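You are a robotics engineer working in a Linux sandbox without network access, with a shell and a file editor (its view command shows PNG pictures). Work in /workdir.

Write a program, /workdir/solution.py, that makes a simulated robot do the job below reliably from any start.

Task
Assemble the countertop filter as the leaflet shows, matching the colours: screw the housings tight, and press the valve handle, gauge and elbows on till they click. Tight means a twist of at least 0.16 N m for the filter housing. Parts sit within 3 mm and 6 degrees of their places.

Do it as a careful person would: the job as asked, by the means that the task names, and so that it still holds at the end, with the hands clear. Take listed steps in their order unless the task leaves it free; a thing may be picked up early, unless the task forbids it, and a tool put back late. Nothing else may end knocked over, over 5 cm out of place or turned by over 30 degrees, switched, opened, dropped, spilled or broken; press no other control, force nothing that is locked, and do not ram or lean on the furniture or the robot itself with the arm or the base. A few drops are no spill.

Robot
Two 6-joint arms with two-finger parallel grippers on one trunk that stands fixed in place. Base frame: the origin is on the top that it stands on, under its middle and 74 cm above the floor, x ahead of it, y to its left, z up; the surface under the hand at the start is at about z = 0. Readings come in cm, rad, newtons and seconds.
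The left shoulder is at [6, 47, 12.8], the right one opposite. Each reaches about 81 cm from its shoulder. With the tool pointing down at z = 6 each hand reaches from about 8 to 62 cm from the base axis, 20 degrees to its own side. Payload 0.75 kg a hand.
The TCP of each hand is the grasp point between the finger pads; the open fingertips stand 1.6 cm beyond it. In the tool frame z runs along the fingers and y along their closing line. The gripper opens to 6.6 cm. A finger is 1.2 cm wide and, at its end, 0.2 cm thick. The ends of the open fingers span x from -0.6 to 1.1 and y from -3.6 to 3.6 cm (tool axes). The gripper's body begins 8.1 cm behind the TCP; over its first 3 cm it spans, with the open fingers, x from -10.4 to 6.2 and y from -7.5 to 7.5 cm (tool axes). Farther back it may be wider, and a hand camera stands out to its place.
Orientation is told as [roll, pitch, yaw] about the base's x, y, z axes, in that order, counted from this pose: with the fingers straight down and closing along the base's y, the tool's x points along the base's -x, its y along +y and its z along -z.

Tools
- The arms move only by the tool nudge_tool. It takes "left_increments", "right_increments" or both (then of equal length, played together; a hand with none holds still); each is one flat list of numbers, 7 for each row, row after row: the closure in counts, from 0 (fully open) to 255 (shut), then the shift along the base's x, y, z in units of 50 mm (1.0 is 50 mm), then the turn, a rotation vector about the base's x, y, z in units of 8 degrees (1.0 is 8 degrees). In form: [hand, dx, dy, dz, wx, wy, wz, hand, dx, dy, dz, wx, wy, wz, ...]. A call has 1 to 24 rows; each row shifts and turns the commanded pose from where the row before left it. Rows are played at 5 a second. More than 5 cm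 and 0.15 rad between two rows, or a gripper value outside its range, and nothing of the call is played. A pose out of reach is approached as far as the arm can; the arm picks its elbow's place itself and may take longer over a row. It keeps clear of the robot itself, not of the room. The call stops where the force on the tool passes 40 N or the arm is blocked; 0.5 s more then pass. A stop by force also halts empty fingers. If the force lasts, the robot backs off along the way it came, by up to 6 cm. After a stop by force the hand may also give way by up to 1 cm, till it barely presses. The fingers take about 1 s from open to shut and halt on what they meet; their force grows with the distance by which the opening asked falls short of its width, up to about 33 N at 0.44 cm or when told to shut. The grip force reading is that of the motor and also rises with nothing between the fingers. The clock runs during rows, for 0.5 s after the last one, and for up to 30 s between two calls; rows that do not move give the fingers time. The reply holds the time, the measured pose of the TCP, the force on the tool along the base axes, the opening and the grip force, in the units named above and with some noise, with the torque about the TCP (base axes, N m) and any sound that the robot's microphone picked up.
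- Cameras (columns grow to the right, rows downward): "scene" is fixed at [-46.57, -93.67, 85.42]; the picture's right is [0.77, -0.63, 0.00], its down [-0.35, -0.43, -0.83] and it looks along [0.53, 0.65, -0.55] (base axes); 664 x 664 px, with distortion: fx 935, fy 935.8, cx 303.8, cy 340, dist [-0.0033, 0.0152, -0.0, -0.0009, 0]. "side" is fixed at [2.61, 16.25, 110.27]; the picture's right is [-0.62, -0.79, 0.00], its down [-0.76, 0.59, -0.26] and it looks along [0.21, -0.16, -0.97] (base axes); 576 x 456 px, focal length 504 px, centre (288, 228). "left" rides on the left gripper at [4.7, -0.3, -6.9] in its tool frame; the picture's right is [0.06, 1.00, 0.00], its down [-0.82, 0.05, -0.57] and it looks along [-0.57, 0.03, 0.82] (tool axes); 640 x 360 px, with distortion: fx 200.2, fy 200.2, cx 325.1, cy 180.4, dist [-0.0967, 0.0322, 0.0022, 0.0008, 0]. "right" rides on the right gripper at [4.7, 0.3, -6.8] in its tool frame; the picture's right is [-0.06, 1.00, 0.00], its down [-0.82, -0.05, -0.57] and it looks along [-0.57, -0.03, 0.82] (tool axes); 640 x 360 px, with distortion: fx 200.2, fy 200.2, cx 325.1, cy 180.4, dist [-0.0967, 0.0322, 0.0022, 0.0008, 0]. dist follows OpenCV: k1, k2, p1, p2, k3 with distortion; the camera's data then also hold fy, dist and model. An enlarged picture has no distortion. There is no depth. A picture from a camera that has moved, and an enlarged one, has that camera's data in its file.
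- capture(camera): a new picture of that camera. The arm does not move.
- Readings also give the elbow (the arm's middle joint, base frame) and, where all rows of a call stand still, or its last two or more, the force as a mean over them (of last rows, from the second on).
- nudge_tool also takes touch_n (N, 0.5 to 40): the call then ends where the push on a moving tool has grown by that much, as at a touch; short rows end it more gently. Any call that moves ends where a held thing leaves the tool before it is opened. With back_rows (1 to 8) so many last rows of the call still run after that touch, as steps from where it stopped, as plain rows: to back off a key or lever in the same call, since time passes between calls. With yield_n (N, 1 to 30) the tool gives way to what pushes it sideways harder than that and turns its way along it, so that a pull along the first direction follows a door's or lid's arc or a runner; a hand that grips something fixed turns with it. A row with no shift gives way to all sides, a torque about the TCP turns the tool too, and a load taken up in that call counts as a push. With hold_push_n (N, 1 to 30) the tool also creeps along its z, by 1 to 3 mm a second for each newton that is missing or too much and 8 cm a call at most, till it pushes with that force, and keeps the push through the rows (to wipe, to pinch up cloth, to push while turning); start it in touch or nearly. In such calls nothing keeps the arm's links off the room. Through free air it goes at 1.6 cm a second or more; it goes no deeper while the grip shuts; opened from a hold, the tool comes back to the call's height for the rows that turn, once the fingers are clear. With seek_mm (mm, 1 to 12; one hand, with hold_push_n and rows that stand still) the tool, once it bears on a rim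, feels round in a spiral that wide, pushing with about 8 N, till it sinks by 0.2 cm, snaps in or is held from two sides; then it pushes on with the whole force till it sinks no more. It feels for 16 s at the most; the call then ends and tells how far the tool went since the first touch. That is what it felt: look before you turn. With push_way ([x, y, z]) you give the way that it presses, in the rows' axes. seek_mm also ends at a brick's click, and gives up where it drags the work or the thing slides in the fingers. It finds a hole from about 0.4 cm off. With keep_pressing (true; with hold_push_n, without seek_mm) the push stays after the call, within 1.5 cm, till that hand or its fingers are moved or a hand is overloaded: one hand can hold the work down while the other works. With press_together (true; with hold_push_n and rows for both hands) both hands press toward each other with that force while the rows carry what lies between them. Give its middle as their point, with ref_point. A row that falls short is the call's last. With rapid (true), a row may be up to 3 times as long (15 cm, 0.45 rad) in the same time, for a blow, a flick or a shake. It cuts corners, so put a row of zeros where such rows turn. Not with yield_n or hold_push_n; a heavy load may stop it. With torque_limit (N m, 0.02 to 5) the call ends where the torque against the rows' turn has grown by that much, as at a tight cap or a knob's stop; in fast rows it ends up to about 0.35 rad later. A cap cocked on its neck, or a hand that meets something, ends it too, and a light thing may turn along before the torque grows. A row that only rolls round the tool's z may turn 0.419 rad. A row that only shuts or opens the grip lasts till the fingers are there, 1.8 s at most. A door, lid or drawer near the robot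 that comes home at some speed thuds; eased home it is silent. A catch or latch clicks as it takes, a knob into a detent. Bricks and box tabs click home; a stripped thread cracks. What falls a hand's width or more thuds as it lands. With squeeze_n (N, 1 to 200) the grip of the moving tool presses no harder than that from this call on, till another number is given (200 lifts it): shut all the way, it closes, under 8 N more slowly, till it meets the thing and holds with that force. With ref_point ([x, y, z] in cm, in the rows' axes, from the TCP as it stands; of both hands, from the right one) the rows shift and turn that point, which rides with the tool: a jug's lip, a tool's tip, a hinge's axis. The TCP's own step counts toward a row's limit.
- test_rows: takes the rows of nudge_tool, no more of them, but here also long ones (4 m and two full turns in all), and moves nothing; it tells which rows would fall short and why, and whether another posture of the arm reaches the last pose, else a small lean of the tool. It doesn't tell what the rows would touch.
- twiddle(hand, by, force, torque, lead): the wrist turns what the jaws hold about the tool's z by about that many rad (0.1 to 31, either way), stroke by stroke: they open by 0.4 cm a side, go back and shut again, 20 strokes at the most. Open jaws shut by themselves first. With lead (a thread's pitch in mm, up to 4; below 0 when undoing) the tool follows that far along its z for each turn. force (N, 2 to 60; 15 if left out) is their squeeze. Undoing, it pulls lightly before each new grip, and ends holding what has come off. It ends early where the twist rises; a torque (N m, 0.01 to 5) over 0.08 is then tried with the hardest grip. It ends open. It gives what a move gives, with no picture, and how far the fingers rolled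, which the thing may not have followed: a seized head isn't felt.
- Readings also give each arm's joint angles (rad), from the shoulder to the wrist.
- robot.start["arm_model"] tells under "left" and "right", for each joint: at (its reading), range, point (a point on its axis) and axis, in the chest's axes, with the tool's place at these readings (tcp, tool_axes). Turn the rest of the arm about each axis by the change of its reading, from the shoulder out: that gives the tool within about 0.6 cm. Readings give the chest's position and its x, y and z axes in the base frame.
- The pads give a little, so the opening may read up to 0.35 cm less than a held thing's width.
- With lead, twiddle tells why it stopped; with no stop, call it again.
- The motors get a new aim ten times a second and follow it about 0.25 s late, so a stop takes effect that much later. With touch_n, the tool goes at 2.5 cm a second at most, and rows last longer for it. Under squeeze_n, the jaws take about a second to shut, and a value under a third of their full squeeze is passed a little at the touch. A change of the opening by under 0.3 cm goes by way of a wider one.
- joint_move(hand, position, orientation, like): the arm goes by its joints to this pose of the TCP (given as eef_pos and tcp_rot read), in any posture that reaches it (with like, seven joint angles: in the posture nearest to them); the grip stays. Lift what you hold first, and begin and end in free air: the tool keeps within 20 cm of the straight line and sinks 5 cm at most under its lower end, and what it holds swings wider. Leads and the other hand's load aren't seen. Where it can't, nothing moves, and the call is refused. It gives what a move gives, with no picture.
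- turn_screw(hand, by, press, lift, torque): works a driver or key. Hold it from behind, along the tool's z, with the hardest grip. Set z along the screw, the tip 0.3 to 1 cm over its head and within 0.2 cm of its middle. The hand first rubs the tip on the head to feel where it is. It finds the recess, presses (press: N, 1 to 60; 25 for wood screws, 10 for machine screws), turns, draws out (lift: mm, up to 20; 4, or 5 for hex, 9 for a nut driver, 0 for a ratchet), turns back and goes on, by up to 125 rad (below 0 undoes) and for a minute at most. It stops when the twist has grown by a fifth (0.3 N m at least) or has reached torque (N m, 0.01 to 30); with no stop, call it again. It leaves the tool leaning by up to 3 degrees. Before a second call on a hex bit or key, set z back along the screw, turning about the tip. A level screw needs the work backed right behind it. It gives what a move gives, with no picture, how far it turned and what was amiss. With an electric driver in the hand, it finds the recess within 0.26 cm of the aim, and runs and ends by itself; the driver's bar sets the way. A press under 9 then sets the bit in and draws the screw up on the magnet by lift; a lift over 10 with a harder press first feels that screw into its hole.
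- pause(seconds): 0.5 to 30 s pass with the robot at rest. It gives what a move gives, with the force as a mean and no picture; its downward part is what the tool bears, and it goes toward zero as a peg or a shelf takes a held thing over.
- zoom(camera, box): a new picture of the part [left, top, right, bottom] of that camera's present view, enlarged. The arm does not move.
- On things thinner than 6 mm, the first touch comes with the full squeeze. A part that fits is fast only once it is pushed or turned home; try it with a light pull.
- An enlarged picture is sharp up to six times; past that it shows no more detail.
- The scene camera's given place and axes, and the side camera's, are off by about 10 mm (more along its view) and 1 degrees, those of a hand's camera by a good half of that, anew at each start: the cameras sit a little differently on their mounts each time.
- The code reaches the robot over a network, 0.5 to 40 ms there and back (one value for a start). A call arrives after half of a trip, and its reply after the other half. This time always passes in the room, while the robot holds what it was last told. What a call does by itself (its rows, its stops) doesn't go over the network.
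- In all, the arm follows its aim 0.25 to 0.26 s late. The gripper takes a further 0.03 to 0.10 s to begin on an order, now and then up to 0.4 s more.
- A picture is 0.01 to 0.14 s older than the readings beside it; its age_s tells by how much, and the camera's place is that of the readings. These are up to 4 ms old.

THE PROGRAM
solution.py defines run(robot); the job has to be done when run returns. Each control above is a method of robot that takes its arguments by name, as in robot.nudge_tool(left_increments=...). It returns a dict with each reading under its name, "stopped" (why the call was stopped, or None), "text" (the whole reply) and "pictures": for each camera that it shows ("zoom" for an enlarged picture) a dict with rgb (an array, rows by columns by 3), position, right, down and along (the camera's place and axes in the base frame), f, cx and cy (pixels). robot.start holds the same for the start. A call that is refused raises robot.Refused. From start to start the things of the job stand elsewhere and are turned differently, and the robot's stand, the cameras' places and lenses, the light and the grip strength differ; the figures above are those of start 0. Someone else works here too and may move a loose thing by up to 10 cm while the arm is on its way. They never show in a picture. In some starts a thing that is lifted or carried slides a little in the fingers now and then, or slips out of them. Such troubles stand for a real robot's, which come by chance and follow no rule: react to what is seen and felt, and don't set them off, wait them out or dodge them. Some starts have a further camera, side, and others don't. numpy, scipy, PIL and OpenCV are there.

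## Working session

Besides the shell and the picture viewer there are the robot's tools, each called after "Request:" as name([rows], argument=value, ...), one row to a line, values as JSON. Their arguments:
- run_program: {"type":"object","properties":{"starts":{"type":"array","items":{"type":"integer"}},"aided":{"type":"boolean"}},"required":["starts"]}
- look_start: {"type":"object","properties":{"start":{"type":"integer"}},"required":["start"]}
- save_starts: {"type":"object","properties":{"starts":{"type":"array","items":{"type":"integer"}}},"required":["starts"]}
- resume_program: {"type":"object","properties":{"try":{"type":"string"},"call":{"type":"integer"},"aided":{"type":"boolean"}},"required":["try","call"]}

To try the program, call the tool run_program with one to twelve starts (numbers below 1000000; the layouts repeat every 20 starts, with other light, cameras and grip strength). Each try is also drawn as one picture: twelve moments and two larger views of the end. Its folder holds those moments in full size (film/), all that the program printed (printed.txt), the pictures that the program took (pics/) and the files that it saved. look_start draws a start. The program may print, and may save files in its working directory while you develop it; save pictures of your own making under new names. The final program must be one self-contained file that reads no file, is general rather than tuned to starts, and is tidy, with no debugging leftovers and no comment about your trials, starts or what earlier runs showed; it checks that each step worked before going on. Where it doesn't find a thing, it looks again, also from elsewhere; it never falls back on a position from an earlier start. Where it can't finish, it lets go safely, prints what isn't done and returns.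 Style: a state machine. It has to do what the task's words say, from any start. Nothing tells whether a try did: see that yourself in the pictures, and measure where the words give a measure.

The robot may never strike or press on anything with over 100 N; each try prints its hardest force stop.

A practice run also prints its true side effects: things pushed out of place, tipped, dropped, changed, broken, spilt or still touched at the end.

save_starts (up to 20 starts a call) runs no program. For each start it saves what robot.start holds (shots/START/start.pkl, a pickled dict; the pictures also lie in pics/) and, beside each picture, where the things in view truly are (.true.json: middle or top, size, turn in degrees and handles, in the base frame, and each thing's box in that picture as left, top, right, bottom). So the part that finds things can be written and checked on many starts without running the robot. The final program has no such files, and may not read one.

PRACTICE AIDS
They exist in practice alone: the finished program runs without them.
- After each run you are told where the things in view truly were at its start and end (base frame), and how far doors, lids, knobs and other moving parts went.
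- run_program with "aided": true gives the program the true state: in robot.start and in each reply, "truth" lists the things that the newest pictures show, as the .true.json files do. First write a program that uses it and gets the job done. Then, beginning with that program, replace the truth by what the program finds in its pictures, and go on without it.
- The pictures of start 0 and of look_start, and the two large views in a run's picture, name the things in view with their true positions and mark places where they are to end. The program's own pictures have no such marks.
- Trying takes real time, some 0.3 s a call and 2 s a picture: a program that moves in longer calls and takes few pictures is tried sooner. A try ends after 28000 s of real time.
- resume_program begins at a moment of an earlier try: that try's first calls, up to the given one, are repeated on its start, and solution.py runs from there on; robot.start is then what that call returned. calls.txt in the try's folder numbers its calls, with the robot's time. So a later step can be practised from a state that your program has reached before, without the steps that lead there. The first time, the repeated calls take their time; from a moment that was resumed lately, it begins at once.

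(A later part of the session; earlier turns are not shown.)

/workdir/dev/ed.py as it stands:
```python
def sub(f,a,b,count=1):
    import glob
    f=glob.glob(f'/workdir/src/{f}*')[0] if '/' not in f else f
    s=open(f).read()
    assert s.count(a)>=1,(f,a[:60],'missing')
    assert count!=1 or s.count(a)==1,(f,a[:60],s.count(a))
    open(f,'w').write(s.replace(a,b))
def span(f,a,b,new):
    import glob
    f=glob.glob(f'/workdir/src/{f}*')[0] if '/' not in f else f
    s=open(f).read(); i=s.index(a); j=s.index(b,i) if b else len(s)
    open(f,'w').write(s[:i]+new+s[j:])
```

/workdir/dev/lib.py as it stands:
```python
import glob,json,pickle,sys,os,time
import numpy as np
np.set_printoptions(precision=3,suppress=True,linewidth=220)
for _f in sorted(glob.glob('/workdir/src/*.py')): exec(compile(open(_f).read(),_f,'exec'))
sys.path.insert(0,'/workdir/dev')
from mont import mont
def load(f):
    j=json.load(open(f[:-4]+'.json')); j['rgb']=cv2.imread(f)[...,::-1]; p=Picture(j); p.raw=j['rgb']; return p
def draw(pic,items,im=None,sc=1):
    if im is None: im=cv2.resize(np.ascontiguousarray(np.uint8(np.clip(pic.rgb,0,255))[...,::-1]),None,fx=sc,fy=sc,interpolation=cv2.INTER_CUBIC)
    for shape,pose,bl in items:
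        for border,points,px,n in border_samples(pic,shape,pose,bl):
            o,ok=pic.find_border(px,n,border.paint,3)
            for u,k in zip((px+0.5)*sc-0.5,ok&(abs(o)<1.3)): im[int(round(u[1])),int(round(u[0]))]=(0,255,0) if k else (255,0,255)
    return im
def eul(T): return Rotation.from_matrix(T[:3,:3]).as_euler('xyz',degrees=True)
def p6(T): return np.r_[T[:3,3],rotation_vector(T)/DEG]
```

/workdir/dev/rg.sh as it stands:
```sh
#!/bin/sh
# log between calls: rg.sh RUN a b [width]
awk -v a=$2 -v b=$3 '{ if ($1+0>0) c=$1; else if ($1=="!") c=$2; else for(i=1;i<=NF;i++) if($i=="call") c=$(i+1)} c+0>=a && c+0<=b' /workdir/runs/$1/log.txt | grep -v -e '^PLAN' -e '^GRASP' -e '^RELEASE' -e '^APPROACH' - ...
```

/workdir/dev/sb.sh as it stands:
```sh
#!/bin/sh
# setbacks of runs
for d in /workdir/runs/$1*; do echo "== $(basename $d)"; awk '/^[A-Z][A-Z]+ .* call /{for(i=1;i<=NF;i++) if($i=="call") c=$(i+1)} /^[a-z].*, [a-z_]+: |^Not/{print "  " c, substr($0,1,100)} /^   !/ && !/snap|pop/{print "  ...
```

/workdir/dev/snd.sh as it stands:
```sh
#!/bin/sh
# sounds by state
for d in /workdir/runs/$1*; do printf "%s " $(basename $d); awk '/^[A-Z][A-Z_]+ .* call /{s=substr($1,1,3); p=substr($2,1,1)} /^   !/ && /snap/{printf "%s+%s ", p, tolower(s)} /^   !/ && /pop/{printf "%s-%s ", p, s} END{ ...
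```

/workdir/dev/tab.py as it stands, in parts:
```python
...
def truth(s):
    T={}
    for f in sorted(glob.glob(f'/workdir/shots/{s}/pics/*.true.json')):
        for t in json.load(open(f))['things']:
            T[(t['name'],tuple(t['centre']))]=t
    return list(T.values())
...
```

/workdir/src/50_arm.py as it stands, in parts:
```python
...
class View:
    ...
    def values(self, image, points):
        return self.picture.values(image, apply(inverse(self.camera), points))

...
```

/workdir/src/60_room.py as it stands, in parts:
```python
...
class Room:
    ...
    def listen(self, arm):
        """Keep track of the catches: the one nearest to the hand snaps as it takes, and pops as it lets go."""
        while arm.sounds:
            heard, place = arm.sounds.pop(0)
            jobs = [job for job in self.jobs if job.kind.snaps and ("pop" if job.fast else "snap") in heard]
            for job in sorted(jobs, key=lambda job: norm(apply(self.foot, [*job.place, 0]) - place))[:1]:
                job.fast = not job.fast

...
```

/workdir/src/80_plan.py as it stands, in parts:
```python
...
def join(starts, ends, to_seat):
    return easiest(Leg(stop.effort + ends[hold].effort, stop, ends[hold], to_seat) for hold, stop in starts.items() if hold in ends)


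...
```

```bash
cd /workdir/dev; rm -rf src_044; cp -r ../src src_044; ./sb.sh 044 | grep -v -e dropped -e thud; ls ../runs/044_start122 | grep -v ^state; ./snd.sh 044; ./snd.sh 043
```

```text
== 044_start122
  336 valve handle, check: part doesn't show on its seat
  516 red elbow, grasp: fingers didn't close on part
  574 red elbow, grasp: fingers didn't close on part
  729 red elbow, grasp: fingers don't get round part
== 044_start125
== 044_start126
  391 valve handle, grasp: fingers don't get round part
  404 valve handle, grasp: fingers didn't close on part
== 044_start129
  348 valve handle, grasp: fingers didn't close on part
  589 blue elbow, approach: part isn't where it was
  695 blue elbow, check: part isn't home
== 044_start130
== 044_start133
== 044_start136
  357 valve handle, grasp: fingers don't get round part
  389 valve handle, approach: part isn't where it was
  568 gauge, grasp: fingers don't get round part
== 044_start138
  339 valve handle, check: part doesn't show on its seat
  481 red elbow, check: part doesn't show on its seat
calls.txt
film
film.png
log.txt
pics
printed.txt
rec.pkl
solution.py
start.pkl
044_start122 v+ins g+ins r+ins b+pre 
044_start125 v+ins g+pre r+pre b+pre 
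044_start126 v+ins g+pre r+ins b+ins 
044_start129 v+ins g+ins r+ins b+ins b-REL b+gra 
044_start130 v+pre g+pre r+ins b+ins 
044_start133 v+ins g+ins r+ins b+pre 
044_start136 v+ins g+pre b+pre r+pre 
044_start138 v+ins g+pre r+ins b+pre 
043_start121 v+ins g+ins r+ins b+ins 
043_start124 v+ins g+ins r+ins b+pre 
043_start128 v+ins g+ins b+pre r+ins 
043_start132 v+ins g+pre r+pre b+ins 
043_start134 v+ins g+ins b+pre r+pre 
043_start137 
```

```bash
cd /workdir/dev; ./rg.sh 044_start122 330 342 170;  ./rg.sh 044_start138 336 346 170; ./rg.sh 044_start138 478 488 170; ./rg.sh 044_start129 688 717 170; python3 - <<'E'
import glob,re,collections,numpy as np
S=collections.defaultdict(list)
for f in glob.glob('/workdir/runs/04[2-4]*/log.txt'):
    for m in re.finditer(r'^CHECK (\w+).*\n.*seated.* sh ([\d.]+) foot',open(f).read(),re.M): S[m.group(1)].append(float(m.group(2)))
for k,v in S.items(): print(k,len(v),np.percentile(v,[0,5,25,50]).round(2))
E
```

```text
 330 held w 4.28 dev [0.03 0. -0.06][-0.4 0.9 0.] sh 0.96
 DROP [36.12 3.24 11.47]
valve handle, aim: dropped
REVISIT valve handle call 335
 337 seated [-0.11 -0.3 0.02] tilt[-0.2 0.1] yaw -0.1 sh 0.00 foot 0.75/230 pad [-0.18 -0.25 8.1] TRUE [-0.7 -8.4 -3.] yaw 1.0
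valve handle, check: the part doesn't show on its seat
SEARCH valve handle call 339
 identify [36.95 11.52 0.71] -> [36.99 11.48 0.84] tilt 90 sh 0.97 3s
REVISIT valve handle call 338
 340 seated [-0. 0.03 -0.05] tilt[0. 0.1] yaw 0.1 sh 0.00 foot 0.80/271 pad [0.03 0.08 7.91] TRUE [-2.5 -0.8 0.] yaw 141.0
valve handle, check: the part doesn't show on its seat
SEARCH valve handle call 342
 identify [29.57 0.75 3.53] -> [29.65 0.72 3.46] tilt 90 sh 0.79 5s
 plan left w 4.4 lean -78 askew 0 tilt 90>90 eff 27.0=4.3+1.9 from [30.3 0.2 3.5] to [18. 11.2 0.6]
REVISIT red elbow call 480
 482 seated [-0.27 -0.03 -0.06] tilt[0.4 -0.] yaw -0.3 sh 0.35 foot 0.70/180 pad [-0.21 0.07 9.4] TRUE [-0.3 -0.27 0.8] yaw 0.0
red elbow, check: the part doesn't show on its seat
SEARCH red elbow call 484
 identify [29.43 5.03 3.9] -> [29.46 6.01 4.96] tilt 1 sh 0.77 16s
 identify [29.7 6.47 4.59] -> [29.76 5.91 5.38] tilt 13 sh 0.88 12s
 689 sight [0.1 0.04 1.52] tilt[-0.1 -0.] yaw 0.2 sh 0.84 foot 0.96/180 Fz 1 TRUE [0.02 0.07 1.5] yaw 2.0
INSERT blue elbow call 689
 ! 690 None snap 
 691 sight [0.11 0.08 0.49] tilt[-0. 0.2] yaw 0.1 sh 0.83 foot 0.94/172 Fz 6 TRUE [0.08 0.15 0.5] yaw 2.0
PRESS blue elbow call 691
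 twist F [0.5 -2.1 8.1] turned 0.00 fast True
 ! 694 None pop 
 696 seated [0.02 -0.02 -0.2] tilt[0.1 -0.2] yaw 1.3 sh 0.94 foot 0.84/203 pad [0.03 -0.05 6.73] TRUE [0.08 0.15 0.5] yaw 2.0
blue elbow, check: the part isn't home
REVISIT blue elbow call 698
 700 seated [0.04 0.04 0.01] tilt[0.2 0.1] yaw 0.8 sh 0.93 foot 0.83/220 pad [0.33 0.11 8.6] TRUE [0.08 0.15 0.5] yaw 2.0
 plan right w 1.7 lean -10 askew 0 tilt 1>1 eff 2.2=0.6+0.6 from [19.7 -12.2 3.5] to SEAT[19.7 -12.2 3.5]
 704 part [19.9 -12. 3.46] tilt[-0.1 0.1] yaw -143.4 sh 0.92 miss [-1.02 -0.35 5.53] Fz 3
 706 part [19.85 -11.87 3.28] tilt[0.1 -0.1] yaw -143.1 sh 0.94 miss [-0.52 -0.12 2.79] Fz 2
 708 part [19.8 -11.85 3.31] tilt[0.3 -0.2] yaw -143.7 sh 0.92 miss [-0.02 0.02 0.02] Fz 1
 ! 709 None snap 
INSERT blue elbow call 709
 711 sight [-0.02 -0.04 0.41] tilt[0.3 0.4] yaw 1.5 sh 0.96 foot 0.90/166 Fz -9 TRUE [0.03 0.07 0.5] yaw 1.0
PRESS blue elbow call 711
 twist F [0.4 0.2 6.7] turned 0.00 fast True
 716 seated [0.02 0.02 -0.04] tilt[0.1 -0.] yaw 0.8 sh 0.94 foot 0.88/204 pad [0.2 -0.23 6.75] TRUE [0.03 0.07 0.5] yaw 1.0
FINISH blue elbow call 716
The filter is assembled.
sediment 19 [0.64 0.73 0.85 0.86]
carbon 19 [0.79 0.8  0.84 0.86]
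ceramic 18 [0.81 0.83 0.86 0.88]
housing 108 [0.47 0.62 0.73 0.76]
valve 20 [0.   0.   0.94 0.96]
gauge 17 [0.87 0.87 0.89 0.91]
red 18 [0.35 0.8  0.91 0.93]
blue 19 [0.75 0.83 0.94 0.94]
```

```bash
cd /workdir; grep -h "^   !" runs/0*/log.txt | sed 's/^   ! [0-9]* //; s/stopped in.*measured one/STOP/; s/\[.*//' | cut -c1-100 | sort | uniq -c | sort -rn | head -20; cat dev/x_pull.py | head -60
```

```text
    288 None snap 
     79 None pop 
     43 None thud 
     33 STOP']
     16 None None 
      8 STOP None 
      2 STOP thud 
import numpy as np
def run(robot):
    s=robot.start
    side='left' if s.get('left_width',9)<3 else 'right'
    def show(r,tag):
        c=robot.capture(camera=side)
        T=[(t['name'],t['centre'],t['foot_top_z']) for t in c.get('truth',[]) if 'elbow' in t['name']]
        print(tag,r[side+'_eef_pos'],r[side+'_ft_force'],r[side+'_wrist_torque'],r[side+'_width'],r.get('heard'),r['stopped'],T)
        return c
    r=robot.pause(seconds=0.5)
    side='left' if r['left_width']<3 else 'right'
    c=show(r,'0')
    print([t for t in c['truth'] if 'elbow' in t['name']])
    for i in range(12):
        r=robot.nudge_tool(**{side+'_increments':[255,0,0,0.04,0,0,0]})
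        show(r,i+1)
```

```bash
cd /workdir/dev; python3 - <<'E'
from ed import *
sub('60','''            jobs = [job for job in self.jobs if job.kind.snaps and ("pop" if job.fast else "snap") in heard]
''','''            jobs = [job for job in self.jobs if job.kind.snaps and ("snap" in heard or "pop" in heard and job.fast)]
''')
sub('60','job.fast = not job.fast','job.fast = "pop" not in heard')
E
cat tab.py; cat > t63.py <<'E'
from off import *
for n in range(20):
    T=truth(n); L=T if isinstance(T,list) else list(T.values())
    L=[x for t in L for x in (t if isinstance(t,list) else [t])]
    f=lambda s:' '.join(f"({t['centre'][0]:.0f},{t['centre'][1]:.0f}"+(f",{t.get('yaw',0):.0f})" if s in('foot','leaflet') else ')') for t in L if s in t['name'])
    print(n,'F',f('foot'),'L',f('leaflet'),'C',f('cartr'),'H',f('hous'),'V',f('valve'),'G',f('gauge'),'E',f('elbow'))
E
python3 t63.py
```

```text
import json,glob,pickle,sys,numpy as np
def truth(s):
    T={}
    for f in sorted(glob.glob(f'/workdir/shots/{s}/pics/*.true.json')):
        for t in json.load(open(f))['things']:
            T[(t['name'],tuple(t['centre']))]=t
    return list(T.values())
if __name__=='__main__':
  ab={'filter foot':'F','sediment cartridge':'sed','carbon cartridge':'car','ceramic cartridge':'cer','filter housing':'H','valve handle':'V','pressure gauge':'G','red elbow':'R','blue elbow':'B','teal parts tray':'tt','beige parts tray':'bt','filter leaflet':'L'}
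  sizes={}
  for s in map(int,sys.argv[1:]):
    d=pickle.load(open(f'/workdir/shots/{s}/start.pkl','rb'))
    T=truth(s)
    o=list(ab)
    T.sort(key=lambda t:o.index(t['name']) if t['name'] in o else 99)
    print(s,'side' in d['pictures'],' '.join(f"{ab.get(t['name'],t['name'])}({t['centre'][0]:.0f},{t['centre'][1]:.0f}"+(f";{t['yaw']:.0f}" if ab.get(t['name']) in('F','V','G','R','B','L') else '')+')' for t in T))
    for t in T: sizes.setdefault(t['name'],set()).add(tuple(t.get('size',())))
  print(sizes)
0 F (30,-3,177) L (61,-8,-90) C (29,18) (41,18) (46,26) H (37,-17) (28,-47) (20,-22) V (19,-14) G (22,21) E (46,40) (16,10)
1 F (32,-9,-92) L (57,-14,-90) C (16,33) (27,40) (36,10) H (17,-25) (30,-45) (39,-44) V (17,-18) G (36,26) E (14,25) (39,37)
2 F (32,-1,-180) L (63,-6,-89) C (44,42) (30,25) (40,17) H (36,-40) (19,-15) (35,-22) V (42,-42) G (34,-13) E (22,41) (18,28)
3 F (37,-5,-79) L (62,-18,-89) C (30,28) (17,10) (19,29) H (19,-19) (32,-45) (34,-37) V (14,-34) G (23,40) E (24,19) (48,21)
4 F (35,-12,-86) L (58,-14,-89) C (14,16) (35,17) (33,28) H (9,-30) (37,-47) (30,-34) V (30,-43) G (48,36) E (23,13) (16,30)
5 F (28,-2,-167) L (62,-7,-89) C (19,12) (44,32) (38,30) H (14,-35) (28,-22) (46,-19) V (20,-50) G (49,43) E (15,26) (19,35)
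6 F (31,-10,-92) L (62,-10,-90) C (49,39) (16,16) (24,33) H (44,-9) (45,-47) (37,-34) V (28,-57) G (36,16) E (20,1) (48,14)
7 F (29,1,172) L (62,-9,-88) C (47,27) (41,16) (17,14) H (32,-17) (40,-18) (31,-48) V (22,-22) G (20,39) E (27,19) (32,13)
8 F (40,-6,80) L (62,-7,-90) C (18,10) (44,44) (34,24) H (34,-33) (34,-48) (22,-16) V (22,-43) G (20,28) E (45,32) (30,20)
9 F (32,-8,-145) L (62,2,-87) C (33,30) (55,31) (16,21) H (6,-20) (27,-41) (28,-32) V (46,-37) G (33,44) E (47,39) (24,40)
10 F (36,-6,-95) L (63,-9,-89) C (40,25) (39,40) (24,33) H (36,-29) (21,-17) (36,-43) V (18,-37) G (35,31) E (44,19) (48,8)
11 F (34,-6,-90) L (62,-8,-88) C (45,19) (27,33) (31,21) H (39,-38) (32,-52) (10,-32) V (31,-39) G (38,14) E (20,35) (44,5)
12 F (38,-8,-87) L (58,-5,-91) C (36,14) (30,40) (33,30) H (12,-8) (12,-21) (33,-42) V (22,-41) G (10,20) E (24,28) (7,6)
13 F (34,-6,-90) L (62,-8,-91) C (30,28) (19,25) (52,20) H (20,-15) (36,-48) (36,-35) V (47,-11) G (17,0) E (24,9) (46,34)
14 F (39,-8,94) L (61,-0,-93) C (11,26) (53,32) (20,40) H (26,-18) (19,-40) (39,-42) V (45,-39) G (17,-2) E (40,39) (46,19)
15 F (21,-6,119) L (62,-6,-90) C (19,20) (45,-2) (49,39) H (37,-46) (48,-46) (45,-23) V (20,-35) G (23,37) E (37,20) (23,28)
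16 F (34,-7,2) L (61,4,-88) C (24,18) (20,38) (13,19) H (14,-33) (27,-41) (37,-34) V (47,-37) G (28,31) E (20,7) (48,9)
17 F (34,-6,-90) L (62,-9,-93) C (39,14) (12,28) (35,32) H (20,-17) (46,-40) (41,-30) V (12,-28) G (46,-7) E (23,-4) (14,9)
18 F (34,-6,-90) L (63,-1,-91) C (33,25) (54,32) (26,40) H (20,-7) (25,-37) (39,-34) V (42,-48) G (47,-9) E (43,24) (41,17)
19 F (21,-6,91) L (62,-7,-90) C (54,36) (12,34) (30,28) H (29,-52) (26,-39) (45,-30) V (22,-50) G (44,22) E (29,14) (19,28)
```

```bash
cd /workdir; ls; ls src dev; wc -l src/*; cat dev/build.sh
```

```text
__pycache__
dev
pics
runs
shots
solution.py
src
start0
v
dev:
__pycache__
a1.py
base0.py
base1.py
br.sh
build.sh
c1.py
cfit.pkl
dl.py
e_data.py
e_drop.py
e_drop2.py
e_drop3.py
e_fric.py
e_log.py
e_rep.py
e_skew.py
e_survey.py
e_x.py
ed.py
g1.py
g2.py
g3.py
g4.py
g5.py
g6.py
geo.py
hfit.pkl
lib.py
mont.py
mv.py
off.py
ov.py
oz.py
p1.py
pr.sh
pv.py
rg.sh
sb.sh
sl.py
snd.sh
src_026
src_036
src_044
st.py
t1.py
t10.py
t11.py
t12.py
t13.py
t14.py
t15.py
t2.py
t20.py
t21.py
t22.py
t23.py
t24.py
t25.py
t26.py
t27.py
t3.py
t30.py
t31.py
t32.py
t33.py
t34.py
t35.py
t36.py
t37.py
t38.py
t39.py
t4.py
t40.py
t41.py
t42.py
t43.py
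t44.py
t45.py
t46.py
t47.py
t48.py
t49.py
t5.py
t50.py
t51.py
t52.py
t53.py
t54.py
t55.py
t56.py
t57.py
t58.py
t59.py
t6.py
t60.py
t61.py
t62.py
t63.py
t7.py
t8.py
t9.py
tab.py
x_lib.py
x_pull.py
zl.py

src:
00_head.py
10_geometry.py
20_shapes.py
25_parts.py
30_vision.py
40_kinematics.py
50_arm.py
60_room.py
70_search.py
80_plan.py
90_machine.py
    13 src/00_head.py
   103 src/10_geometry.py
   253 src/20_shapes.py
   157 src/25_parts.py
   164 src/30_vision.py
    50 src/40_kinematics.py
   257 src/50_arm.py
   136 src/60_room.py
   291 src/70_search.py
   252 src/80_plan.py
   526 src/90_machine.py
  2202 total
#!/bin/sh
# usage: build.sh [epilogue files]
cd /workdir && cat src/*.py "$@" > solution.py && python3 -m py_compile solution.py
```

```bash
cd /workdir; cat src/00_head* src/10_* src/20_* src/25_*
```

```text
"""Assemble the countertop filter."""
import itertools
from contextlib import suppress
from dataclasses import dataclass, field, replace
from enum import Enum, auto
from functools import cached_property, lru_cache, partial

import cv2
import numpy as np
from scipy.optimize import least_squares
from scipy.spatial import ConvexHull
from scipy.spatial.transform import Rotation


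# ---------------------------------------------------------------------------
# Geometry. Lengths are in cm, angles in rad, poses are 4 x 4 matrices.
# ---------------------------------------------------------------------------

DEG = np.pi / 180
X, Y, Z = np.eye(3)


def turn(vector):
    """The pose that turns by a rotation vector."""
    pose = np.eye(4)
    pose[:3, :3] = cv2.Rodrigues(np.asarray(vector, float))[0]
    return pose


def shift(vector):
    pose = np.eye(4)
    pose[:3, 3] = vector
    return pose


def turn_about(point, vector):
    return shift(point) @ turn(vector) @ shift(-np.asarray(point))


def inverse(pose):
    result = np.eye(4)
    result[:3, :3] = pose[:3, :3].T
    result[:3, 3] = -pose[:3, 3] @ pose[:3, :3]
    return result


def apply(pose, points):
    return np.asarray(points, float) @ pose[:3, :3].T + pose[:3, 3]


def rotation_vector(pose):
    return Rotation.from_matrix(pose[:3, :3]).as_rotvec()


def angle_of(pose):
    return norm(rotation_vector(pose))


def norm(vectors):
    return np.sqrt(np.square(vectors).sum(-1))


def unit(vectors):
    return vectors / (norm(vectors)[..., None] + 1e-12)


def wrap(angle, period=2 * np.pi):
    return (angle + period / 2) % period - period / 2


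def swing(start, end):
    """The shortest rotation vector from one unit vector to another."""
    axis = np.cross(start, end)
    return unit(axis) * np.arctan2(norm(axis), start @ end)


def tilt_of(pose):
    return np.arccos(np.clip(pose[2, 2], -1, 1))


def stands(pose):
    return tilt_of(pose) < 30 * DEG


def yaw_of(pose):
    """The turn about the vertical that is left when the pose's tilt is taken out."""
    return np.arctan2(pose[1, 0] - pose[0, 1], pose[0, 0] + pose[1, 1])


def upright(place, yaw=0.0):
    return shift(place) @ turn(Z * yaw)


def level(pose):
    return upright(pose[:3, 3], yaw_of(pose))


def blend(start, end, share):
    """A pose on the straight way from one pose to another."""
    return (shift(share * (end[:3, 3] - start[:3, 3]))
            @ turn_about(start[:3, 3], share * rotation_vector(end @ inverse(start))) @ start)


def circle(radius, z=0.0, centre=(0, 0), start=0.0, end=360.0, count=49):
    angles = np.linspace(start, end, count) * DEG
    return np.c_[centre[0] + radius * np.cos(angles), centre[1] + radius * np.sin(angles), np.full(count, z)]


def lathe(profile, centre=(0, 0), count=49):
    """The points of a round body, from its (radius, z) pairs."""
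    return np.vstack([circle(radius, z, centre, count=count)[1:] for radius, z in profile])


def box(xs, ys, zs):
    return np.array(list(itertools.product(xs, ys, zs)), float)


# ---------------------------------------------------------------------------
# What the things look like
# ---------------------------------------------------------------------------

@dataclass(frozen=True)
class Paint:
    """A colour and the step in log(R), log(G), log(B) that marks its border.

    `bounds` takes log(R/G), log(B/G) and log(G), and gives values that are all above zero for this colour.
    """
    bounds: object
    lead: tuple = None
    step: float = 0.15
    leeway: float = 0.12

    def covers(self, logs, leeway=None):
        green = logs[..., 1]
        margin = np.minimum.reduce(self.bounds(logs[..., 0] - green, logs[..., 2] - green, green))
        return margin > -(self.leeway if leeway is None else leeway)

    def contrast(self, inside, outside):
        change = inside - outside
        return (norm(change) if self.lead is None else change @ np.float32(self.lead)) / self.step


RED = Paint(lambda r, b, g: [r - 0.42, r + b - 0.27], (1, -1.5, 0.5), 0.2)
BLUE = Paint(lambda r, b, g: [b - 0.16, b - r - 0.3], (-0.5, -0.5, 1), 0.2)
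PALE_SKY = Paint(lambda r, b, g: [b, b - r - 0.05], (-0.6, 0, 1), 0.06, 0.08)
ORANGE = Paint(lambda r, b, g: [r - 0.42, -b - 0.3, 0.27 - abs(r + b)], (1, -1, 0), 0.12)
YELLOW = Paint(lambda r, b, g: [-b - r - 0.42, r], (-0.5, 1.5, -1), 0.2)
BRASS = replace(YELLOW, step=0.12, leeway=0.15)
GREENER = Paint(lambda r, b, g: [-r - b - 0.16], (-1, 1, 0), 0.06, 0)
TEAL = Paint(lambda r, b, g: [-r - 0.08, 0.05 - b])
SCALE = Paint(lambda r, b, g: [np.hypot(r - 0.06, b + 0.1) - 0.3], (0, 0, -1), 0.2)
BLACK = Paint(lambda r, b, g: [(4.25 - g) / 6, 0.15 - abs(r - 0.05), 0.17 - abs(b + 0.05)], (0, -1, 0), 0.22, 0.06)
WHITE = Paint(lambda r, b, g: [(g - 4.4) / 8, 0.11 - abs(r - 0.07), 0.12 - abs(b + 0.08)], None, 0.17, 0.04)
CREAM = Paint(WHITE.bounds, (1, 0, 0), 0.08, 0.06)
GREY = Paint(lambda r, b, g: [(g - 4.0) / 8, 0.1 - abs(r), 0.11 - abs(b + 0.04)], (-1, 0, 1), 0.15, 0.05)
GLASS = Paint(lambda r, b, g: [g], None, 0.04)
DARKER = Paint(lambda r, b, g: [g], (0, -1, 0))
SHADE = Paint(lambda r, b, g: [g], None, 0.1)
METAL = Paint(lambda r, b, g: [0.25 - r], None, 0.2)
STEEL = Paint(lambda r, b, g: [0.15 - abs(r - 0.08), 0.17 - abs(b + 0.07)], None, 0.2, 0.14)


class Solid:
    """A convex body. Its outline depends on where it is seen from."""

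    def __init__(self, points, paint=None, weight=1.0):
        self.points, self.paint, self.weight = np.asarray(points, float), paint, weight

    @cached_property
    def planes(self):
        """The faces, without those that are nearly parallel to a larger one."""
        hull = ConvexHull(self.points)
        corners = self.points[hull.simplices]
        areas = norm(np.cross(corners[:, 1] - corners[:, 0], corners[:, 2] - corners[:, 0]))
        kept = np.empty((0, 4))
        for plane in hull.equations[np.argsort(-areas)]:
            if (kept[:, :3] @ plane[:3] < 0.97).all():
                kept = np.vstack([kept, plane])
        return kept

    @cached_property
    def middle(self):
        return (self.points.min(0) + self.points.max(0)) / 2

    @cached_property
    def radius(self):
        return norm(self.points - self.middle).max()

    @cached_property
    def core(self):
        """Points scattered through its inside."""
        random = np.random.default_rng(0)
        (one, other), shares = random.choice(self.points - self.middle, (2, 60)), random.random((60, 1))
        return self.middle + 0.7 * (shares * one + (1 - shares) * other)

    def outline(self, pose):
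        """Starts and ends of the border's pieces, with the paint on their left in the picture."""
        seen = apply(pose, self.points)
        points, seen = self.points[seen[:, 2] > 0.5], seen[seen[:, 2] > 0.5]
        if len(points) < 3:
            return points[:0], points[:0]
        order = cv2.convexHull(np.float32(1000 * seen[:, :2] / seen[:, 2:]), clockwise=True, returnPoints=False).ravel()
        return points[order], points[np.roll(order, -1)]

    def hides(self, pose, seen, margin, reach=1.0):
        """Which of the lines of sight, followed to `reach` times their length, pass through the body."""
        normals = self.planes[:, :3] @ pose[:3, :3].T
        room = margin - self.planes[:, 3] + normals @ pose[:3, 3]
        rate = seen @ normals.T
        crossing = room / np.where(abs(rate) < 1e-9, 1e-9, rate)
        enter = np.where(rate < 0, crossing, 0).max(1)
        leave = np.where(rate >= 0, crossing, reach).min(1)
        return np.maximum(enter, 0) < np.minimum(leave, reach)

    def gap(self, points):
        """A lower bound of the points' distances from the body, below zero inside it."""
        return (points @ self.planes[:, :3].T + self.planes[:, 3]).max(-1)


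class Patch:
    """A flat, painted area, given by its border, anticlockwise as seen from the side that it faces."""

    def __init__(self, points, paint, weight=1.0):
        self.points, self.paint, self.weight = np.asarray(points, float), paint, weight
        self.facing = unit(np.cross(self.points[:-1], self.points[1:]).sum(0))

    def outline(self, pose):
        count = len(self.points) - 1 if unit(inverse(pose)[:3, 3] - self.points.mean(0)) @ self.facing > 0.15 else 0
        return self.points[:count], self.points[1:count + 1]


def band(inner, outer, z, start=0, end=360):
    """The border of a piece of a flat ring."""
    points = np.vstack([circle(outer, z, start=start, end=end), circle(inner, z, start=end, end=start)])
    return np.vstack([points, points[:1]])


class Bore:
    """A round hole along z through which the background shows."""

    def __init__(self, radius, bottom, top, paint, weight=1.0):
        self.rim, self.ends, self.paint, self.weight = circle(radius)[::-1], (bottom, top), paint, weight

    def outline(self, pose):
        starts, ends = self.rim[:-1].copy(), self.rim[1:].copy()
        wall_shows = ((inverse(pose)[:3, 3] - starts) * starts).sum(1) < 0
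        starts[:, 2] = ends[:, 2] = np.where(wall_shows, *self.ends)
        return starts, ends


@dataclass
class Shape:
    solids: list
    borders: list

    @cached_property
    def points(self):
        return np.vstack([solid.points for solid in self.solids])


PLATE_TOP = 3.0
SOCKETS = {"sediment": (-8.8, 2.8), "carbon": (0.0, 2.8), "ceramic": (8.8, 2.8)}
STUBS = {"red": (-12.2, -4.2), "valve": (-4.4, -4.2), "gauge": (4.4, -4.2), "blue": (12.2, -4.2)}


def foot_shape():
    """Its origin is the middle of the plate's top; x runs from IN to OUT, y from the stubs to the sockets."""
    corners = [(x * 13.37, y * 5.17) for x in (-1, 1) for y in (-1, 1)]
    plate = Solid(np.vstack([lathe([(1.63, -2.35), (1.63, -0.15), (1.48, 0)], at, 25) for at in corners]), GREY, 0.4)
    rings = [Patch(circle(3.3, 0, SOCKETS[name], count=97), paint)
             for name, paint in (("sediment", CREAM), ("carbon", DARKER), ("ceramic", ORANGE))]
    discs = [Solid(lathe([(1.1, 0), (1.1, 0.44), (1.04, 0.5)], STUBS[name]), paint)
             for name, paint in (("red", RED), ("valve", YELLOW), ("blue", BLUE))]
    discs.append(Solid(lathe([(1.1, 0), (1.1, 0.44), (1.04, 0.5)], STUBS["gauge"]), DARKER, 0.3))
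    pins = [Solid(lathe([(radius, 0.5), (radius, top - 0.1), (radius - 0.1, top)], STUBS[name], 25), YELLOW, 0.5)
            for name, radius, top in (("red", 0.4, 1.8), ("gauge", 0.55, 1.7), ("blue", 0.4, 1.8))]
    blade = Solid(box((-0.5, 0.5), (-0.2, 0.2), (0.5, 1.5)) + [*STUBS["valve"], 0])
    necks = [Solid(lathe([(2.33, 0), (2.33, 1.2)], at), METAL, 0.6) for at in SOCKETS.values()]
    mouths = [Patch(circle(1.95, 1.2, at), SHADE, 0.4) for at in SOCKETS.values()]
    spigots = [Solid(lathe([(0.65, 0), (0.65, 2.4)], at, 25)) for at in SOCKETS.values()]
    dark_socket = Solid(lathe([(3.3, -0.2), (3.3, -0.1)], SOCKETS["carbon"], 25), BLACK)
    return Shape([*discs, *pins, blade, *necks, *spigots, dark_socket], [plate, *rings, *discs, *pins, *necks, *mouths])


def leaflet_shape():
    """Its origin is the middle of the lower edge; it leans back toward +x."""
    sheet = [(0, 21, 0), (0, -21, 0), (13.9, -21, 26.3), (13.9, 21, 26.3), (0, 21, 0)]
    return Shape([Solid([*sheet, (19.3, -21, 0), (19.3, 21, 0)])], [Patch(sheet, WHITE)])


def cartridge_shape(paint):
    solids = [Solid(lathe([(radius, bottom), (radius, top)]), paint, weight)
              for radius, bottom, top, weight in ((1.8, 0, 0.5, 1.5), (1.74, 0.5, 7.7, 0.6), (1.8, 7.7, 8.2, 1))]
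    return Shape(solids, [*solids, Patch(circle(1.8, 8.2), SHADE, 0.5), Patch(circle(0.9, 8.2), SHADE, 0.5)])


def housing_shape():
    collar = Solid(lathe([(2.87, 0), (2.87, 1.6)]), PALE_SKY)
    tube = Solid(lathe([(2.7, 1.6), (2.7, 9.05)]), GLASS, 0.5)
    body = Solid(lathe([(2.87, 0), (2.87, 1.6), (2.7, 9.3)], count=25), GLASS)
    return Shape([body], [collar, Bore(2.39, 0, 1.6, PALE_SKY), tube, Patch(circle(2.42, 9.0), GLASS, 0.2)])


def housing_sketch():
    return Shape([], [Patch(band(2.38, 2.88, 1.6), PALE_SKY), Solid(lathe([(2.7, 0), (2.7, 9.1)]), GLASS, 0.2)])


def handle_shape():
    body = Solid(np.vstack([box((-x, x), (-y, y), [z]) for z, cut in ((0, 0.08), (0.08, 0), (1.52, 0), (1.6, 0.08))
                            for x, y in ((0.54, 0.6 - cut), (2.12 - cut, 0.345 - cut), (2.2 - cut, 0.265 - cut))]), YELLOW)
    slot = Patch([(x * 0.54, y * 0.24, 0) for x, y in ((-1, -1), (-1, 1), (1, 1), (1, -1), (-1, -1))], SHADE, 1.5)
    return Shape([body], [body, slot])


def gauge_shape(dial):
    """Without the marks of its dial it looks the same in any turn about its axis."""
    head = Solid(lathe([(2.0, 1.4), (2.0, 2.72)]), STEEL, 0.3)
    stem = Solid(lathe([(1.1, 0), (1.1, 1.4)], count=25), BRASS)
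    marks = [Patch(band(1.36, 1.64, 2.72, start, end), paint)
             for start, end, paint in ((-40, 220, SCALE), (-40, 5, RED), (5, 50, YELLOW))]
    face = [*marks, Patch(circle(0.19, 2.72), DARKER)] if dial else [Patch(circle(1.82, 2.72), WHITE, 0.6)]
    underside = [Patch(circle(radius, z)[::-1], paint, 0.6)
                 for radius, z, paint in ((2.0, 1.4, SHADE), (1.08, 0, BRASS), (0.66, 0, DARKER))]
    return Shape([head, stem], [head, stem, *face, *underside])


def gauge_sketch():
    return Shape([], [Patch(circle(1.95, 2.75), WHITE, 0.5), Patch(circle(1.75, 2.72, start=60, end=210), GREENER, 2)])


def elbow_shape(paint):
    """Its spout points along -y. Its glossy sides mirror the table, so they may look far from their paint."""
    dome = [(0.39 + 0.46 * np.cos(angle), 2.64 + 0.46 * np.sin(angle)) for angle in np.linspace(0, np.pi / 2, 6)]
    sideways = shift(Z * 2.22) @ turn(X * np.pi / 2)
    barrel = Solid(lathe([(0.85, 0), *dome], count=33), replace(paint, step=0.13, leeway=0.5))
    spout = Solid(apply(sideways, lathe([(0.72, 0), (0.72, 1.9)], count=33)), replace(paint, step=0.15, leeway=0.3))
    collet = Solid(apply(sideways, lathe([(0.625, 1.9), (0.625, 2.24)], count=33)), SHADE, 0.7)
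    holes = [Patch(apply(sideways, circle(0.3, 2.24)), DARKER), Patch(circle(0.5)[::-1], DARKER)]
    return Shape([barrel, spout, collet], [barrel, spout, collet, *holes])


@lru_cache(maxsize=64)
def finger_shape(width):
    """Both fingers in the tool's frame; their borders are those of the last 3 cm."""
    def section(side, z, xs, ys):
        return box(xs, [side * (width / 2 + 0.06 + y) for y in ys], [z])

    tips, roots = [], []
    for side in (-1, 1):
        middle = section(side, -1.4, (-1.67, 1.41), (0.41, 1.62))
        tips.append(Solid(np.vstack([section(side, 1.6, (-0.38, 0.78), (0, 0.35)), middle]), BLACK))
        roots.append(Solid(np.vstack([middle, section(side, -3.4, (-2.6, 2.1), (0.6, 2.7)),
                                      section(side, -5.3, (-3.2, 3.1), (0.7, 3.1)), section(side, -7.7, (-2.3, 2.3), (0.7, 3.1))])))
    return Shape(tips + roots, tips)


@lru_cache(maxsize=64)
def hand_points(width):
    """Points all over the fingers, the gripper's body, its cameras and the wrist, in the tool's frame."""
    def spread(low, high):
        return np.linspace(low, high, int(np.ceil((high - low) / 1.9)) + 1)

    points = [np.linspace(near, far, 4) for solid in finger_shape(width).solids
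              for near, far in zip(solid.points, solid.points[4:])]
    points += [(one + other) / 2 for start in (0, 1) for one, other in zip(points[start::4], points[start + 2::4])]
    for extents in (((-2.2, 2.2), (-7.5, 7.5), (-9.6, -7.7)), ((4.3, 6.4), (-1.9, 1.9), (-8.5, -6.6)),
                    ((-10.4, -2.9), (-2.8, 2.8), (-14.2, -10.5)), ((-2.8, 2.8), (-3.7, 3.7), (-22, -14.5))):
        points.append(box(*(spread(*extent) for extent in extents)))
    return np.unique(np.vstack(points).round(2), axis=0)


# ---------------------------------------------------------------------------
# The parts and the steps of the leaflet
# ---------------------------------------------------------------------------

@dataclass(frozen=True)
class Pinch:
    """Where the pads can meet a part. Without a closing line, any line across the part's axis will do."""
    point: tuple
    width: float
    line: tuple = None
    effort: float = 0.0

    @property
    def opening(self):
        return min(self.width + 2, FULL_WIDTH)


@dataclass(frozen=True)
class Gate:
    """A height over the plate at which a part's underside must be within `play` of its seat's axis."""
    height: float
    play: float = 0.06


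@dataclass(eq=False)
class Kind:
    """`marks` gives a point for each telling paint, and `period` the turn after which the part is the same again.

    `home` is the height of its underside over the plate when it sits, and `tumbles` are the turns that lead
    to the other ways in which it can lie. A `sketch` stands in for borders too fine to be seen from afar,
    and `fallen` for those that matter only while it stands. `spares` are pinches that serve only to shift it.
    """
    shape: Shape
    marks: dict
    pinches: list
    period: float
    gates: list
    home: float
    tumbles: list
    spares: tuple = ()
    reversible: bool = False
    clear_share: float = 0.75
    sketch: Shape = None
    fallen: Shape = None

    @property
    def snaps(self):
        """Whether it is pressed onto one of the foot's stubs."""
        return self.home > 0

    @cached_property
    def hull(self):
        return Solid(self.shape.points)

    @cached_property
    def screens(self):
        """The bodies that hide what is behind it."""
        return [solid for solid in self.shape.solids if solid.paint is not GLASS] or self.shape.borders[:1]

    @cached_property
    def silhouette(self):
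        return Shape(self.shape.solids, [border for border in self.shape.borders if isinstance(border, Solid)])

    def from_afar(self, pose):
        return (self.sketch or self.shape) if stands(pose) else self.silhouette

    def close_by(self, pose):
        return self.shape if stands(pose) else self.fallen or self.shape

    def is_propped(self, pose):
        """Whether it is tilted in a way in which it can't lie on a level surface."""
        tilt = tilt_of(pose)
        return min(abs(tilt - rest) for rest in (0, np.pi, *map(norm, self.tumbles))) > 7 * DEG

    def top(self, pose):
        return apply(pose, self.shape.points)[:, 2].max()

    def bottom(self, pose):
        return apply(pose, self.shape.points)[:, 2].min()

    def resting(self, attitude, place=(0, 0, 0)):
        """The pose with which it lies, so turned, on a point of a level surface."""
        return shift(place - np.r_[apply(attitude, self.hull.middle)[:2], self.bottom(attitude)]) @ attitude


def cartridge(paint):
    return Kind(cartridge_shape(paint), marks={paint: (0, 0, 5.0)}, pinches=[Pinch((0, 0, 6.1), 3.5)], period=0,
                gates=[Gate(2.4, 0.08)], home=0, tumbles=[X * np.pi / 2], spares=(Pinch((0, 0, 4.1), 3.5),), reversible=True)


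def elbow(paint):
    return Kind(elbow_shape(paint), marks={paint: (0, 0, 2.0)}, period=2 * np.pi,
                pinches=[Pinch((0, 0, 1.6), 1.7, (1, 0, 0)), Pinch((0, -0.53, 2.05), 2.75, (0, 1, 0), 1.0)],
                gates=[Gate(1.8)], home=0.5, tumbles=[Y * np.pi / 2, -Y * np.pi / 2, Y * np.pi],
                spares=(Pinch((0, 0, 1.55), 3.1, (0, 0, 1), 1.0),))


HOUSING = Kind(housing_shape(), marks={PALE_SKY: (0, 2.7, 1.4)}, pinches=[Pinch((0, 0, 7.0), 5.4)], period=0,
               gates=[Gate(8.2, 0.3), Gate(1.2)], home=0, tumbles=[X * np.pi / 2, X * np.pi],
               spares=(Pinch((0, 0, 4.0), 5.4, effort=3),), clear_share=0.6, sketch=housing_sketch())
HANDLE = Kind(handle_shape(), marks={YELLOW: (0, 0, 0.8)}, period=np.pi,
              pinches=[Pinch((0, 0, 0.85), 1.2, (0, 1, 0)), Pinch((0, 0, 0.85), 4.4, (1, 0, 0), 1.5)],
              gates=[Gate(1.5)], home=0.5, tumbles=[X * np.pi / 2, X * np.pi], spares=(Pinch((0, 0, 0.8), 1.6, (0, 0, 1)),))
GAUGE = Kind(gauge_shape(dial=True), marks={WHITE: (0, 0, 2.7), YELLOW: (0.85, 0, 0.2)}, period=2 * np.pi,
             pinches=[Pinch((0, 0, 1.9), 4.0)], gates=[Gate(1.7)], home=0.5,
             tumbles=[X * np.pi / 2, X * 58 * DEG, X * np.pi], clear_share=0.65,
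             sketch=gauge_sketch(), fallen=gauge_shape(dial=False))
CARTRIDGES = {"sediment": cartridge(WHITE), "carbon": cartridge(BLACK), "ceramic": cartridge(ORANGE)}
ELBOWS = {"red": elbow(RED), "blue": elbow(BLUE)}
PLAINEST_FIRST = [CARTRIDGES["ceramic"], *ELBOWS.values(), HANDLE, CARTRIDGES["carbon"], HOUSING, CARTRIDGES["sediment"], GAUGE]
FOOT, LEAFLET = foot_shape(), leaflet_shape()
PLATE = FOOT.borders[0]
THREAD_LENGTH, THREAD_TURN = 0.9, 6 * np.pi


@dataclass(eq=False)
class Part:
    """A loose part. While it is lost, its pose is only the place at which to begin looking.

    `misses` are the arms that failed to lift it, `snags` the closing lines along which the fingers didn't get round it.
    """
    kind: Kind
    pose: np.ndarray = field(default_factory=lambda: shift(X * 30))
    lost: bool = True
    sought: bool = False
    misses: list = field(default_factory=list)
    snags: list = field(default_factory=list)


@dataclass(eq=False)
class Job:
    """A seat on the foot. Its part is first seated, then fast (clicked or screwed tight), and done once checked."""
    step: int
    name: str
    kind: Kind
    place: tuple
    seated: bool = False
    fast: bool = False
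    done: bool = False
    turned: float = 0.0
    twist: float = 0.0
    attempts: int = 0
    doubts: int = 0
    setbacks: int = 0

    def seat(self, height):
        return shift([*self.place, height])


def list_jobs():
    return [*(Job(2, f"{name} cartridge", kind, SOCKETS[name]) for name, kind in CARTRIDGES.items()),
            *(Job(3, f"housing of the {name} cartridge", HOUSING, place) for name, place in SOCKETS.items()),
            Job(4, "valve handle", HANDLE, STUBS["valve"]),
            Job(5, "gauge", GAUGE, STUBS["gauge"]),
            *(Job(6, f"{name} elbow", kind, STUBS[name]) for name, kind in ELBOWS.items())]
```

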